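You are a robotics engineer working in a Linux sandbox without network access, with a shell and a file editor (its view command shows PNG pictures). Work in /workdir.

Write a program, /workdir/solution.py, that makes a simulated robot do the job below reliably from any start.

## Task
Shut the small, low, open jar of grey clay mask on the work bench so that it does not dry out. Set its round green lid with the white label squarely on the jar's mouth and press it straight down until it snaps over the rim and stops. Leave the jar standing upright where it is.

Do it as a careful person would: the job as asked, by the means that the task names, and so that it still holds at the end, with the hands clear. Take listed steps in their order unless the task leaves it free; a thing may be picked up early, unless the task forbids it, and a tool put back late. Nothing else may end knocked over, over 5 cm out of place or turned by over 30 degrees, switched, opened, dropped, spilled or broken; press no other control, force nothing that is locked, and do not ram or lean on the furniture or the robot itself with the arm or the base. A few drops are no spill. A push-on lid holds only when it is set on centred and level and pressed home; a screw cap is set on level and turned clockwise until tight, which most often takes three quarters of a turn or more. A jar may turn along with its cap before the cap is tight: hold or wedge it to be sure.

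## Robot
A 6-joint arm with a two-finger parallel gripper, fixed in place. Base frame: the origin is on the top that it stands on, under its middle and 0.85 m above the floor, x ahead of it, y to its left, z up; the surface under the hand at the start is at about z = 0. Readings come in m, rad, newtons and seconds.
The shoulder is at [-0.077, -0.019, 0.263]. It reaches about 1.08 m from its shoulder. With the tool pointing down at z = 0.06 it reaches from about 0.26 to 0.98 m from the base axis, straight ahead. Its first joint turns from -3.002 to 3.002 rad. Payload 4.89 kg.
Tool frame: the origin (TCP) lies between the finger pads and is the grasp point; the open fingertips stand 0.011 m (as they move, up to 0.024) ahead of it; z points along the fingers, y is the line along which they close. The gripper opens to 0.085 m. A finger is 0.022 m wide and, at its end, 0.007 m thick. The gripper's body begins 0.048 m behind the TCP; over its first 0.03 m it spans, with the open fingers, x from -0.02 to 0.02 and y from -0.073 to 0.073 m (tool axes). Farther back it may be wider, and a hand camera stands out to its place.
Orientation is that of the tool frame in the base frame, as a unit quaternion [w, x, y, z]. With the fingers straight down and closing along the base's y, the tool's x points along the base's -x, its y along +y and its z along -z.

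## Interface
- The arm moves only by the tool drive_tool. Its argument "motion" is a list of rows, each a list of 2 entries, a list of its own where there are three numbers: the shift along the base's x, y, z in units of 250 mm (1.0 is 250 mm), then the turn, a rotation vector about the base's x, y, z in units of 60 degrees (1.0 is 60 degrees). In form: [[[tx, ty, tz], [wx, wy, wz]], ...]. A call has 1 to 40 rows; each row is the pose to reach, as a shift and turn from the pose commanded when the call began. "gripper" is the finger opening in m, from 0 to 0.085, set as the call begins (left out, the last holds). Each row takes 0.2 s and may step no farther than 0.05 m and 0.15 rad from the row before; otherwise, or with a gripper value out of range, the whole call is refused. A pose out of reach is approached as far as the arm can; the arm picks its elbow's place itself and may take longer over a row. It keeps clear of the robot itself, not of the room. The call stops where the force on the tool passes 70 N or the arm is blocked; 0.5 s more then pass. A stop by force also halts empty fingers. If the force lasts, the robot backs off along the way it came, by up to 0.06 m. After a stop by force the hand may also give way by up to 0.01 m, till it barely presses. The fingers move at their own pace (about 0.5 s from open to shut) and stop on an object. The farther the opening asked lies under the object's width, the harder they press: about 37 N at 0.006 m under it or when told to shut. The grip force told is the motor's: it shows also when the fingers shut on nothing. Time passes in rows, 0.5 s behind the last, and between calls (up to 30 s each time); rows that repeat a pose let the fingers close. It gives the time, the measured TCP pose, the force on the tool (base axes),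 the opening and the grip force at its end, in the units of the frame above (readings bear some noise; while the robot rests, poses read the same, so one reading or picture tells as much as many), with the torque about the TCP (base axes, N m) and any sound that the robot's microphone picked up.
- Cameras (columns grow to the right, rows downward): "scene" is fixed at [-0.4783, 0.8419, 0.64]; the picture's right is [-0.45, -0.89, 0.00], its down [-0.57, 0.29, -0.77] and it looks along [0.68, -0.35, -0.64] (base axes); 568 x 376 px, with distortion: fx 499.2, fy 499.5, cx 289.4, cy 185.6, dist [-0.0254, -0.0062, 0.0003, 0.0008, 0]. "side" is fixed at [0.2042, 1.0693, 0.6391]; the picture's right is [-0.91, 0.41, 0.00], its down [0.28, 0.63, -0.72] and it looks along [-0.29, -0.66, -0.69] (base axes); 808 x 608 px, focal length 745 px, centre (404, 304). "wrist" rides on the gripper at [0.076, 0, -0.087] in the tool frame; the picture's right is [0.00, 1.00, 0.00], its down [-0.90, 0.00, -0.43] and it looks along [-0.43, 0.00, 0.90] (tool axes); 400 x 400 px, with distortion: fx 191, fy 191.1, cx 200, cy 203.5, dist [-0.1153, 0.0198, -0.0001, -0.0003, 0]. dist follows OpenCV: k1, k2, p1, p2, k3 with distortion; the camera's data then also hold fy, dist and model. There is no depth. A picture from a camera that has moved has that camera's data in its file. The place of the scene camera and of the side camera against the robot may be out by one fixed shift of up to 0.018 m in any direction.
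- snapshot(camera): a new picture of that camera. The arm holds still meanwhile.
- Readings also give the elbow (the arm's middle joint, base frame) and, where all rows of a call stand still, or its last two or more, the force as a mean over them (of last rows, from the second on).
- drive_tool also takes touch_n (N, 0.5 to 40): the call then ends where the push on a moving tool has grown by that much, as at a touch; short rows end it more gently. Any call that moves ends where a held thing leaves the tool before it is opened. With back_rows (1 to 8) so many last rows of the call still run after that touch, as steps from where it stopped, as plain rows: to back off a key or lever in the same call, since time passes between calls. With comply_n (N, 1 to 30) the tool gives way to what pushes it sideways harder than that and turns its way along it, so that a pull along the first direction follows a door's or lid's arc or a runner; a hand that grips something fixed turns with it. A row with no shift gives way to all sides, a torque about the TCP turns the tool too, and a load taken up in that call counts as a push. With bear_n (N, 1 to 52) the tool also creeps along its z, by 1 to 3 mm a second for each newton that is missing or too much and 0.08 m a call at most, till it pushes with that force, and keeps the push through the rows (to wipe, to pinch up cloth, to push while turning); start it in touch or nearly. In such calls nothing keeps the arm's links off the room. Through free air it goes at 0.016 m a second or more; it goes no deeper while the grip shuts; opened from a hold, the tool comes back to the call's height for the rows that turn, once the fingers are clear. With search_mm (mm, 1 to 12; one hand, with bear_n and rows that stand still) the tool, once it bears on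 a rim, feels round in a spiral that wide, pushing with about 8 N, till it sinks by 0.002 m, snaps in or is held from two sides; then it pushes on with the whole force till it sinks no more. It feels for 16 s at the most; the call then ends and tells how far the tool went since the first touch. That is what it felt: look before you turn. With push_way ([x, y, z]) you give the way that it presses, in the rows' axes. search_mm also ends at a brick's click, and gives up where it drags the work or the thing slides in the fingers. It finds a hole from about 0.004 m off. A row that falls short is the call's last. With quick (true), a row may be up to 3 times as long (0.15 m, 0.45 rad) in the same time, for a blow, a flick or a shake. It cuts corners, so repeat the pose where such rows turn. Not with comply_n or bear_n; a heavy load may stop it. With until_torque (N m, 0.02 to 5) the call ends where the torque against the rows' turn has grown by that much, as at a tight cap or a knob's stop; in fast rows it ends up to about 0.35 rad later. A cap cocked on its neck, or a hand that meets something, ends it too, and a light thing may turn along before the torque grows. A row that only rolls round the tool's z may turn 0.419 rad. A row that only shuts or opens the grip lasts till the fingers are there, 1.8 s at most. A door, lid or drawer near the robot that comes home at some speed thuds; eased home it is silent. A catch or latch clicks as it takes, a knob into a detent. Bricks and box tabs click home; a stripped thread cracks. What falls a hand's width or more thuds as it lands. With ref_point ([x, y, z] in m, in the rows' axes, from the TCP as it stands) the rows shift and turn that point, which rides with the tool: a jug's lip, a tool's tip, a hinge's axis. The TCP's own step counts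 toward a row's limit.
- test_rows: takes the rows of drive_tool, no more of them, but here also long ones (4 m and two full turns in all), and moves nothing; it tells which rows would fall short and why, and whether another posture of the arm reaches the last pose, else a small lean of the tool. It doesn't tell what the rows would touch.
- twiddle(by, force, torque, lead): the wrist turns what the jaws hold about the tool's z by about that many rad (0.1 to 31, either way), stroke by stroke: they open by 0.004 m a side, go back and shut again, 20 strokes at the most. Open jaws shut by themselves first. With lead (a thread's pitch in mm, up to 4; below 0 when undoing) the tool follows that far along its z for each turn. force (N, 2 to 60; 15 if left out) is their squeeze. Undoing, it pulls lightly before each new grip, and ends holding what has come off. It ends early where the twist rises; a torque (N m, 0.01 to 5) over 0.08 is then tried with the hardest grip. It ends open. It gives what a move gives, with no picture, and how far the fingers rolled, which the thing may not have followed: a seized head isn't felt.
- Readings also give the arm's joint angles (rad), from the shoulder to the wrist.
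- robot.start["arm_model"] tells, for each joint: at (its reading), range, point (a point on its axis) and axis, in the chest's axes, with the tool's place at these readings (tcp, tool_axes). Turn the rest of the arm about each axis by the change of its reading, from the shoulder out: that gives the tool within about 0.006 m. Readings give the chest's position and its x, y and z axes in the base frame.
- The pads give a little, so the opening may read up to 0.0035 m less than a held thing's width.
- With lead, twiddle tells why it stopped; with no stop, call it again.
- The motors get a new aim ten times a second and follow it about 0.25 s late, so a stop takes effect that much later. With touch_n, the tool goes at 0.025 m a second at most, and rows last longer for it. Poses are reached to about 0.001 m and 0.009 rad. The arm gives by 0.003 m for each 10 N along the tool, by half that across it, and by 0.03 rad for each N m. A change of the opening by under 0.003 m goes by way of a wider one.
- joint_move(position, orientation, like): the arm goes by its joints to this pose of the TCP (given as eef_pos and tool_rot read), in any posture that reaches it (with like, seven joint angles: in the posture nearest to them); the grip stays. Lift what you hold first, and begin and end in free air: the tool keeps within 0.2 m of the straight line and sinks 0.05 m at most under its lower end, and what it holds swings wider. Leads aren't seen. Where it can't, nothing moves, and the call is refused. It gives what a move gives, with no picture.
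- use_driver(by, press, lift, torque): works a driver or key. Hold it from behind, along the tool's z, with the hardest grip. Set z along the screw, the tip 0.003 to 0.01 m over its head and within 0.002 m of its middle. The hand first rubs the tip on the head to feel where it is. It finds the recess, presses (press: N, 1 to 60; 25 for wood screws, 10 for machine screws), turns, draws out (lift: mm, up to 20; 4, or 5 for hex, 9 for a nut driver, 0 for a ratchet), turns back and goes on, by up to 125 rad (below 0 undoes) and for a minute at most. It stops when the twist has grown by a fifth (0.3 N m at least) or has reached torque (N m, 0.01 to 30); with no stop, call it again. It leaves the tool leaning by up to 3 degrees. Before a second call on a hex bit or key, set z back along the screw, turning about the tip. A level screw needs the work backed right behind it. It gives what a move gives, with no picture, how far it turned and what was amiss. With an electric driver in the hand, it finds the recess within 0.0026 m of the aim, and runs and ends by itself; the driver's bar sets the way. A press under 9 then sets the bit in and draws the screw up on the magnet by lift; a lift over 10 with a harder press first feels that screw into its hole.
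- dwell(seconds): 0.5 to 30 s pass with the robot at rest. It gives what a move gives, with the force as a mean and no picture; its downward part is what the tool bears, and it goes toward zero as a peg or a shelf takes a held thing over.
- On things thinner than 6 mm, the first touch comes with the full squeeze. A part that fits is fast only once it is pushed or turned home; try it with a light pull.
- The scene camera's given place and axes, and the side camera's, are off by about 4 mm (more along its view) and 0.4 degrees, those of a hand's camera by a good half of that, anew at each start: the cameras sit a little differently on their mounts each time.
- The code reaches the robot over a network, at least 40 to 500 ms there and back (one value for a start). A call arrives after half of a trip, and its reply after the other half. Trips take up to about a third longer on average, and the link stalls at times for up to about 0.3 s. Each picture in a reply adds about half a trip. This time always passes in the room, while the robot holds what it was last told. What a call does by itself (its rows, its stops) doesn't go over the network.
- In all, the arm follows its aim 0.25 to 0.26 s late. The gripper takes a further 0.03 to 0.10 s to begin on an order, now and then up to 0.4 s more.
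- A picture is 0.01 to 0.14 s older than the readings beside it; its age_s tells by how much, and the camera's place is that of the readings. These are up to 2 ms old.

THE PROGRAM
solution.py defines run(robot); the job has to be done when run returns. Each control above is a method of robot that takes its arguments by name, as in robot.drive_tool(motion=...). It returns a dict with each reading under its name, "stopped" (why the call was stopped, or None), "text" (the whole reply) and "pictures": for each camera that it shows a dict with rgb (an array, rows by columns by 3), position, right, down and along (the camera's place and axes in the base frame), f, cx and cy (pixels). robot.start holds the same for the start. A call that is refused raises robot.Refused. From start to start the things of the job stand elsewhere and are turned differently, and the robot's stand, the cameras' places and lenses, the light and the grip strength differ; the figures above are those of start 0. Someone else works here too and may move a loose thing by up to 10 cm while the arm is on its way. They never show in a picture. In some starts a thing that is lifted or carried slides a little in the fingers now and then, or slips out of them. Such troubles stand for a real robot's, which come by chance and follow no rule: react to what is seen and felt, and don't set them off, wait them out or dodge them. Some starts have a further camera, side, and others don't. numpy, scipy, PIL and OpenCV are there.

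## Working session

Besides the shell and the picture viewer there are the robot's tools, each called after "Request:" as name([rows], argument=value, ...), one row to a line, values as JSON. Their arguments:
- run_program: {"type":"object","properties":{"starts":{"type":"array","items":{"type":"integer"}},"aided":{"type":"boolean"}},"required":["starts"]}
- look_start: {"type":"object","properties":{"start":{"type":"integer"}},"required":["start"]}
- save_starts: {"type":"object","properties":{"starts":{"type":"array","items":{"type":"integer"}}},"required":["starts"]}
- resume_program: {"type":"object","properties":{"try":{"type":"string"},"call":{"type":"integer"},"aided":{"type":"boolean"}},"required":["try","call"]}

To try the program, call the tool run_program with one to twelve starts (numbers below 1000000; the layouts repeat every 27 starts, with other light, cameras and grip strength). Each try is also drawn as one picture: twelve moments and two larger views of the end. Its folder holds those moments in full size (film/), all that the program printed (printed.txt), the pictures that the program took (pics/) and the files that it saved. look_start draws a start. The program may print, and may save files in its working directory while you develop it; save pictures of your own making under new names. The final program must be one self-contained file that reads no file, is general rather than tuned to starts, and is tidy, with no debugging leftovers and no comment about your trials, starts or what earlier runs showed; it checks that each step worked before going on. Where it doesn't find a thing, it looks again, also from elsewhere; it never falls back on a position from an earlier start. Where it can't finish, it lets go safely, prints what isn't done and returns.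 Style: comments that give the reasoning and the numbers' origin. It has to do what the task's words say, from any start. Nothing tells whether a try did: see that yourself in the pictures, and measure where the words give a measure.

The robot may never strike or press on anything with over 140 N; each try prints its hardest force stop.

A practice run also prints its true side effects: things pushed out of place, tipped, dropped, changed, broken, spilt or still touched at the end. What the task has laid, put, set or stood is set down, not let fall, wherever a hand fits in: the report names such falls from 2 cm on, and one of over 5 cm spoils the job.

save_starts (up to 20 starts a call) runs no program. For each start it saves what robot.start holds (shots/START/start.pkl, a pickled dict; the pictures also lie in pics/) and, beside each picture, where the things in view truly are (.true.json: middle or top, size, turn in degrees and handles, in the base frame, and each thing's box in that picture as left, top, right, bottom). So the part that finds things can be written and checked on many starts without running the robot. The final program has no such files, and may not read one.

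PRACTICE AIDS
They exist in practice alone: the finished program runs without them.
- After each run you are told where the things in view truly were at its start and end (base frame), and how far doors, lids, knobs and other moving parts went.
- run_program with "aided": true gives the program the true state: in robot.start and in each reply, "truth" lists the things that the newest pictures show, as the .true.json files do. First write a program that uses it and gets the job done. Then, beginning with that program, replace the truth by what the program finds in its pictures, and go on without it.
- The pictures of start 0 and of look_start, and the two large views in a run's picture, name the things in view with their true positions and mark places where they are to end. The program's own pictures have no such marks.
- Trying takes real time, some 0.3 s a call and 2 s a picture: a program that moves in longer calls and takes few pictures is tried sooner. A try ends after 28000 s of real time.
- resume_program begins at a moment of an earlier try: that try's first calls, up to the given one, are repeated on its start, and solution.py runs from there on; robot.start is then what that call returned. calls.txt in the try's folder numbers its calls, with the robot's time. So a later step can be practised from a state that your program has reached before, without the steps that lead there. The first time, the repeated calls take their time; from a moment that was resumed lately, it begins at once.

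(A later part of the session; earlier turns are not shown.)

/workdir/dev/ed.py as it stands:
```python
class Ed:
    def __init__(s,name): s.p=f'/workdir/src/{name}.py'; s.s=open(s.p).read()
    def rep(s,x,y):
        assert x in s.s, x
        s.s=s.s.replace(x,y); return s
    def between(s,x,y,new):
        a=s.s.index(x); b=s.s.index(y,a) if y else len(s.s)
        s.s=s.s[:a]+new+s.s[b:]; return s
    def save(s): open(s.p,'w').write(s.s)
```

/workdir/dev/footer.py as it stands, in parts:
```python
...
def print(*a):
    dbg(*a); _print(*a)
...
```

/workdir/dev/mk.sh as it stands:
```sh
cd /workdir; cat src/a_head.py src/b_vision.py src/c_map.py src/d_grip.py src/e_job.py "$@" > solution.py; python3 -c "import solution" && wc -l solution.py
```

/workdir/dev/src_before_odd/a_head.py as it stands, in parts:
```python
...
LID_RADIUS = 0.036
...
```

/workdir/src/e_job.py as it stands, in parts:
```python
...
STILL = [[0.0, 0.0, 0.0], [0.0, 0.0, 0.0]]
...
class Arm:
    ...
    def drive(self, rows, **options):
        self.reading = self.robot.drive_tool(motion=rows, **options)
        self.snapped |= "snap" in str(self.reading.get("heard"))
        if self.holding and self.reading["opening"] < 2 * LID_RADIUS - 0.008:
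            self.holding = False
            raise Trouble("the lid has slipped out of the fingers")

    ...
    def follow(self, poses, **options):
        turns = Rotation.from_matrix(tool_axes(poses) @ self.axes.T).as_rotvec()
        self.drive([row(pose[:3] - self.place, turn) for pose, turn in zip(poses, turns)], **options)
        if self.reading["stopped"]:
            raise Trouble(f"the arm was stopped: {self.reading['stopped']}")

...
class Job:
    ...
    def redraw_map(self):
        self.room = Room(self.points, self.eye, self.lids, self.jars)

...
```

```bash
cd /workdir && for s in 1012 16 22 1007; do echo == $s; sed -n '/DROP/,$p' runs/018_start$s/dbg.txt | grep -vE ' leg | rim r' | cut -c1-220; done
```

```text
== 1012
 51 DROP 0.031 [(array([-0.026,  0.099,  0.005]), 180)]
 51 Trouble: dropped.
 66   disc 3 [0.0892 0.5756 0.0059] [0.07 0.   1.  ] [0.47 0.87 1.05]
 66   odd [0.089 0.576 0.   ] 4.96 [ 60. 120.]
 70   odd-step ['close_on', 'nudge'] [0.087 0.584 0.037] 0.0848 0.0 [0.6, 0.5, 0.1] [(array([0.089, 0.576, 0.005]), 180)]
 73   odd-step ['close_on', 'nudge'] [0.087 0.585 0.018] 0.0848 0.0 [0.9, -0.2, -0.4] [(array([0.089, 0.576, 0.005]), 180)]
 75   odd-step ['close_on', 'grip'] [0.087 0.585 0.018] 0.072 35.0 [0.8, -0.3, -0.1] [(array([0.089, 0.575, 0.005]), 180)]
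 75   held [-5.6  0.1 14.1] [-4.1 -0.1]
 77   odd-step ['move', 'follow'] [0.087 0.585 0.108] 0.072 35.0 [-0.2, 0.2, -0.2] [(array([0.09 , 0.576, 0.095]), 180)]
 80   odd-step ['move', 'follow'] [0.024 0.836 0.054] 0.072 34.7 [0.1, 0.4, 0.0] [(array([0.028, 0.851, 0.048]), 75)]
 82   odd-step ['feel_down', 'nudge'] [0.024 0.836 0.042] 0.072 34.8 [-0.3, 1.0, 0.2] [(array([0.028, 0.851, 0.036]), 75)]
 84   odd-step ['inspect', 'turn_label_up'] [0.024 0.836 0.042] 0.0698 0.1 [-1.0, 0.4, -0.2] [(array([0.014, 0.823, 0.005]), 0)]
 86   odd-step ['turn_label_up', 'follow'] [0.02  0.817 0.017] 0.0734 8.5 [0.2, 3.8, 14.4] [(array([0.015, 0.788, 0.005]), 0)]
 90   tilt 0.0 [0.012 0.789 0.016 0.    0.    5.073]
101   bench 0.0004 lid z 0.0007 0.0716
101   held [ 0.   0.6 15.9] [-0.3 -0.7]
106   held [-0.1  0.5 16.1] [-0.5 -0.8]
109   held [ 0.2  0.6 16.1] [ 0.  -0.9]
111   touch True [ 0.2  0.2 47.9]
112   lever [ 4.5 -3.3] [ 0.4  1.  43.4] [-0.8, -0.7, 10.8]
113    # 113 snap None
113   push [ 0.2  1.  42.9] True
121   top 0.0518 [-3.0, -7.1, 28.0] True
125   lid [ 0.8  1.3 43.1] [-0.3 -0.6]
126 The jar is shut.
== 16
 51 DROP 0.030 [(array([-0.014,  0.088,  0.005]), 180)]
 51 Trouble: dropped.
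 66   disc 3 [0.0212 0.5544 0.004 ] [ 0.07 -0.04  1.  ] [0.39 0.85 2.01]
 66   odd [0.021 0.554 0.   ] 4.78 [ 60. 120.]
 71   odd-step ['close_on', 'nudge'] [0.021 0.563 0.037] 0.0847 0.0 [-1.1, 0.2, 1.1] [(array([0.021, 0.554, 0.005]), 180)]
 74   odd-step ['close_on', 'nudge'] [0.02  0.563 0.017] 0.0847 0.1 [-0.3, 0.0, 0.4] [(array([0.021, 0.554, 0.005]), 180)]
 76   odd-step ['close_on', 'grip'] [0.02  0.563 0.018] 0.0709 21.6 [0.3, 0.5, 0.1] [(array([0.021, 0.553, 0.005]), 180)]
 76   held [-6.5 -0.  14. ] [-4.1  2.5]
 78   odd-step ['move', 'follow'] [0.02  0.564 0.109] 0.0709 22.0 [0.0, 0.6, -0.6] [(array([0.021, 0.554, 0.096]), 180)]
 81   odd-step ['move', 'follow'] [0.024 0.786 0.054] 0.0709 21.4 [-0.4, 0.0, -0.6] [(array([0.028, 0.801, 0.047]), 75)]
 83   odd-step ['feel_down', 'nudge'] [0.024 0.786 0.042] 0.0709 21.8 [-0.3, -1.4, 1.1] [(array([0.028, 0.801, 0.036]), 75)]
 85   odd-step ['inspect', 'turn_label_up'] [0.024 0.786 0.042] 0.0711 0.1 [-0.5, 0.5, -0.6] [(array([0.025, 0.766, 0.005]), 0)]
 87   odd-step ['turn_label_up', 'follow'] [0.019 0.766 0.016] 0.0714 4.2 [2.2, 5.2, 13.5] [(array([0.017, 0.757, 0.005]), 0)]
 91   tilt 0.0 [0.016 0.754 0.016 0.    0.    4.471]
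102   bench -0.0001 lid z -0.0001 0.0711
102   held [-1.1  0.2 16.7] [-0.2 -0.1]
107   held [-0.8  0.6 16.5] [-0.5 -0.4]
110   held [-0.8  0.5 16.6] [-0.1 -0.2]
112    # 112 snap stopped in row 3: the force on the tool changed by as much as was asked; the commanded pose now lies on the row's line, as far along as the tool got
112   touch True [-0.6 -0.  43.8]
113   push [-0.3  0.9 42.9] True
121   top 0.0523 [1.0, -5.6, 28.1] True
125   lid [-0.4  0.1 44.2] [-0.   0.2]
126 The jar is shut.
== 22
 52 DROP 0.031 [(array([-0.003,  0.115,  0.005]), 180)]
 52 Trouble: dropped.
 67   disc 3 [0.0048 0.7233 0.0049] [0.09 0.05 0.99] [0.39 1.08 1.62]
 67   odd [0.005 0.723 0.   ] 5.69 [ 60. 120.]
 71   odd-step ['close_on', 'nudge'] [-0.003  0.729  0.038] 0.0847 0.0 [-0.1, -0.8, -0.3] [(array([0.004, 0.723, 0.005]), 180)]
 74   odd-step ['close_on', 'nudge'] [-0.003  0.728  0.017] 0.0847 0.1 [0.4, 0.4, 0.8] [(array([0.004, 0.723, 0.005]), 180)]
 76   odd-step ['close_on', 'grip'] [-0.003  0.728  0.018] 0.0722 30.8 [-1.4, -0.8, 0.7] [(array([0.004, 0.723, 0.005]), 180)]
 76   held [-6.4 -0.6 14.5] [-4.9 -3. ]
 78   odd-step ['move', 'follow'] [-0.004  0.728  0.108] 0.0722 30.9 [0.2, -1.0, 0.4] [(array([0.004, 0.723, 0.095]), 180)]
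 81   odd-step ['move', 'follow'] [0.025 0.837 0.055] 0.0714 27.9 [0.4, -0.2, 0.0] [(array([0.029, 0.852, 0.046]), 79)]
 83   odd-step ['feel_down', 'nudge'] [0.025 0.837 0.045] 0.0714 27.6 [-0.3, 0.7, 0.8] [(array([0.029, 0.852, 0.036]), 79)]
 85   odd-step ['inspect', 'turn_label_up'] [0.026 0.836 0.044] 0.0715 3.5 [0.4, 0.3, 0.0] [(array([0.029, 0.849, 0.037]), 66)]
 87   odd-step ['turn_label_up', 'follow'] [0.02  0.817 0.015] 0.0715 4.2 [1.0, 7.2, 13.1] [(array([0.023, 0.827, 0.005]), 0)]
 91   tilt 0.0 [0.022 0.825 0.016 0.    0.    4.458]
102   bench -0.0001 lid z -0.0001 0.0701
102   held [ 0.3  0.4 16.5] [ 0.  -0.5]
107   held [ 0.4  0.5 16.4] [-0.  -0.4]
110   held [ 0.5  0.7 16.5] [-0.  -0.5]
112   touch True [-0.2  0.1 48.9]
113   lever [  2.3 -15.4] [ 0.2  0.6 44. ] [-0.2, -0.2, 8.7]
114    # 114 snap None
114   push [ 0.1  1.2 42.9] True
122   top 0.0524 [1.3, -6.4, 26.4] True
126   lid [ 0.2  1.4 43.8] [0.1 0.3]
127 The jar is shut.
== 1007
 54 DROP 0.032 [(array([-0.047,  0.113,  0.005]), 180)]
 54 Trouble: dropped.
 69   disc 3 [0.0789 0.5804 0.0038] [ 0.05 -0.01  1.  ] [0.39 0.81 1.26]
 69   odd [0.079 0.58  0.   ] 4.98 [ 60. 120.]
 73   odd-step ['close_on', 'nudge'] [0.076 0.589 0.038] 0.0848 0.0 [0.0, -0.4, 0.0] [(array([0.078, 0.58 , 0.005]), 180)]
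 76   odd-step ['close_on', 'nudge'] [0.076 0.589 0.018] 0.0848 0.1 [0.2, -0.1, -0.2] [(array([0.078, 0.58 , 0.005]), 180)]
 78   odd-step ['close_on', 'grip'] [0.076 0.589 0.018] 0.072 36.2 [0.1, -0.3, 0.0] [(array([0.079, 0.579, 0.005]), 180)]
 78   held [-6.9 -0.3 14.3] [-3.   0.4]
 80   odd-step ['move', 'follow'] [0.077 0.589 0.109] 0.072 36.0 [0.2, 0.2, 0.1] [(array([0.079, 0.579, 0.095]), 180)]
 83   odd-step ['move', 'follow'] [0.024 0.837 0.053] 0.072 35.4 [-0.1, 0.2, 0.2] [(array([0.028, 0.851, 0.047]), 75)]
 85   odd-step ['feel_down', 'nudge'] [0.024 0.836 0.043] 0.072 35.8 [-0.6, 0.0, 0.8] [(array([0.028, 0.851, 0.036]), 75)]
 87   odd-step ['inspect', 'turn_label_up'] [0.024 0.836 0.043] 0.071 0.0 [0.1, 0.8, 0.7] [(array([0.022, 0.827, 0.005]), 0)]
 89   odd-step ['turn_label_up', 'follow'] [0.019 0.816 0.016] 0.0714 4.5 [1.7, 5.0, 12.6] [(array([0.016, 0.805, 0.007]), 4)]
 93   tilt 0.0 [0.015 0.804 0.016 0.    0.    5.218]
104   bench 0.0002 lid z 0.0004 0.072
104   held [-0.8  0.2 16.1] [0.2 0.5]
108   held [-1.   0.3 16.1] [ 0.3 -0.1]
111   held [-1.1  0.3 16. ] [0.3 0.4]
114   touch True [-0.   0.2 48.3]
115   lever [-25.1  -2.9] [ 0.3  0.2 46.5] [-0.4, -2.3, 10.9]
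121   held [-1.3  0.2 16. ] [ 2.7 -4.1]
124   held [-1.3  0.3 16.1] [0.4 0.4]
129   touch True [-0.4  0.2 48.4]
130   lever [15.9 19.9] [-0.2  1.4 47.7] [0.7, 0.5, 10.1]
135   held [-1.1  0.2 16.1] [ 0.3 -0. ]
138   held [-1.3  0.2 15.9] [ 0.5 -0.3]
140    # 140 snap stopped in row 3: the force on the tool changed by as much as was asked; the commanded pose now lies on the row's line, as far along as the tool got
140   touch True [-0.3  0.5 43.4]
141   push [-0.1  1.2 42.8] True
149   top 0.0518 [0.0, -7.2, 27.1] True
153   lid [-0.1  1.3 43.5] [0.  0.2]
154 The jar is shut.
```

View /workdir/runs/018_start1007/film.png

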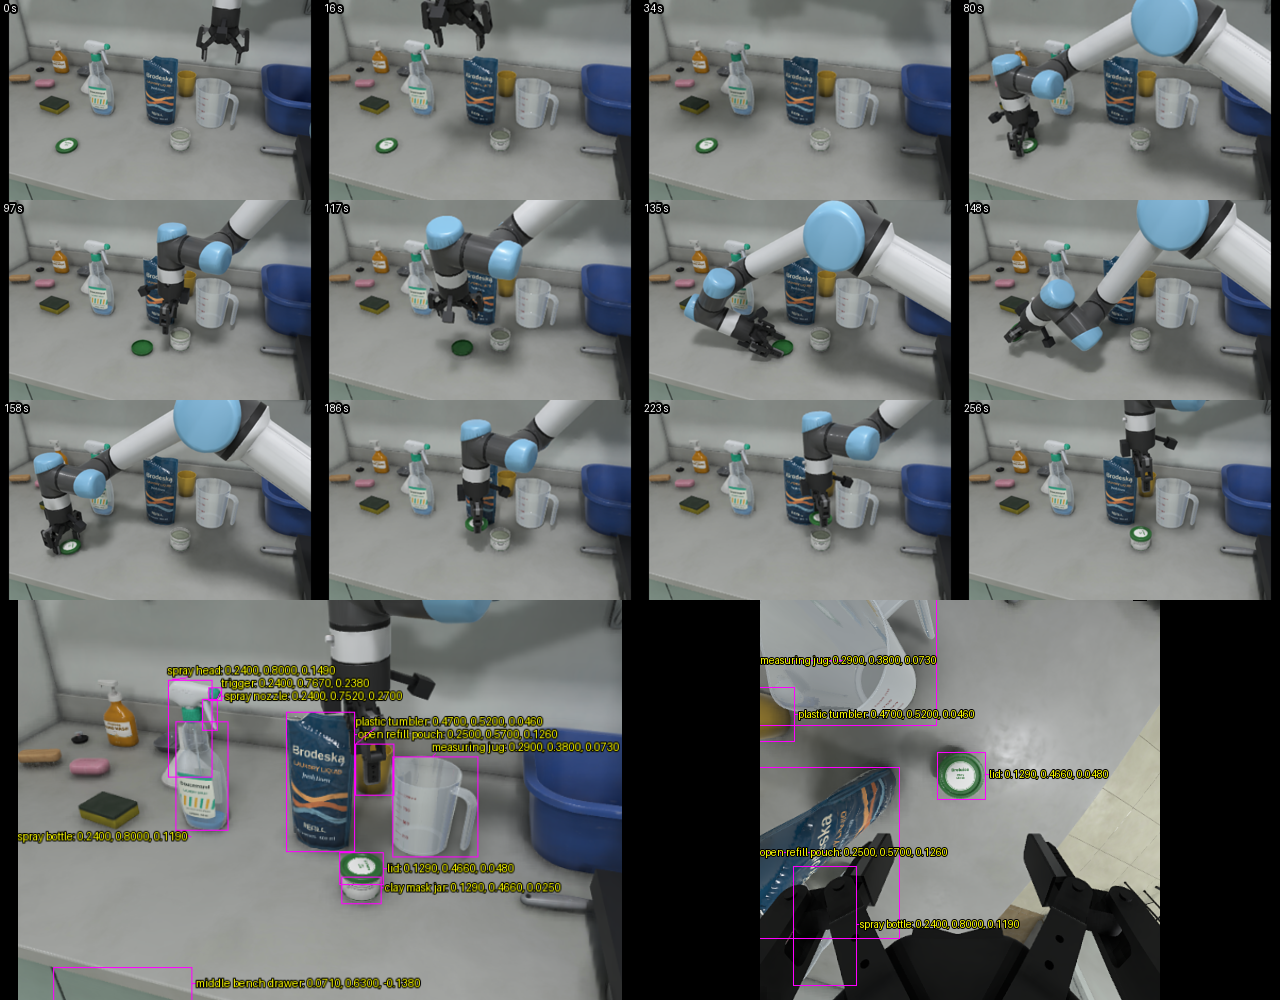

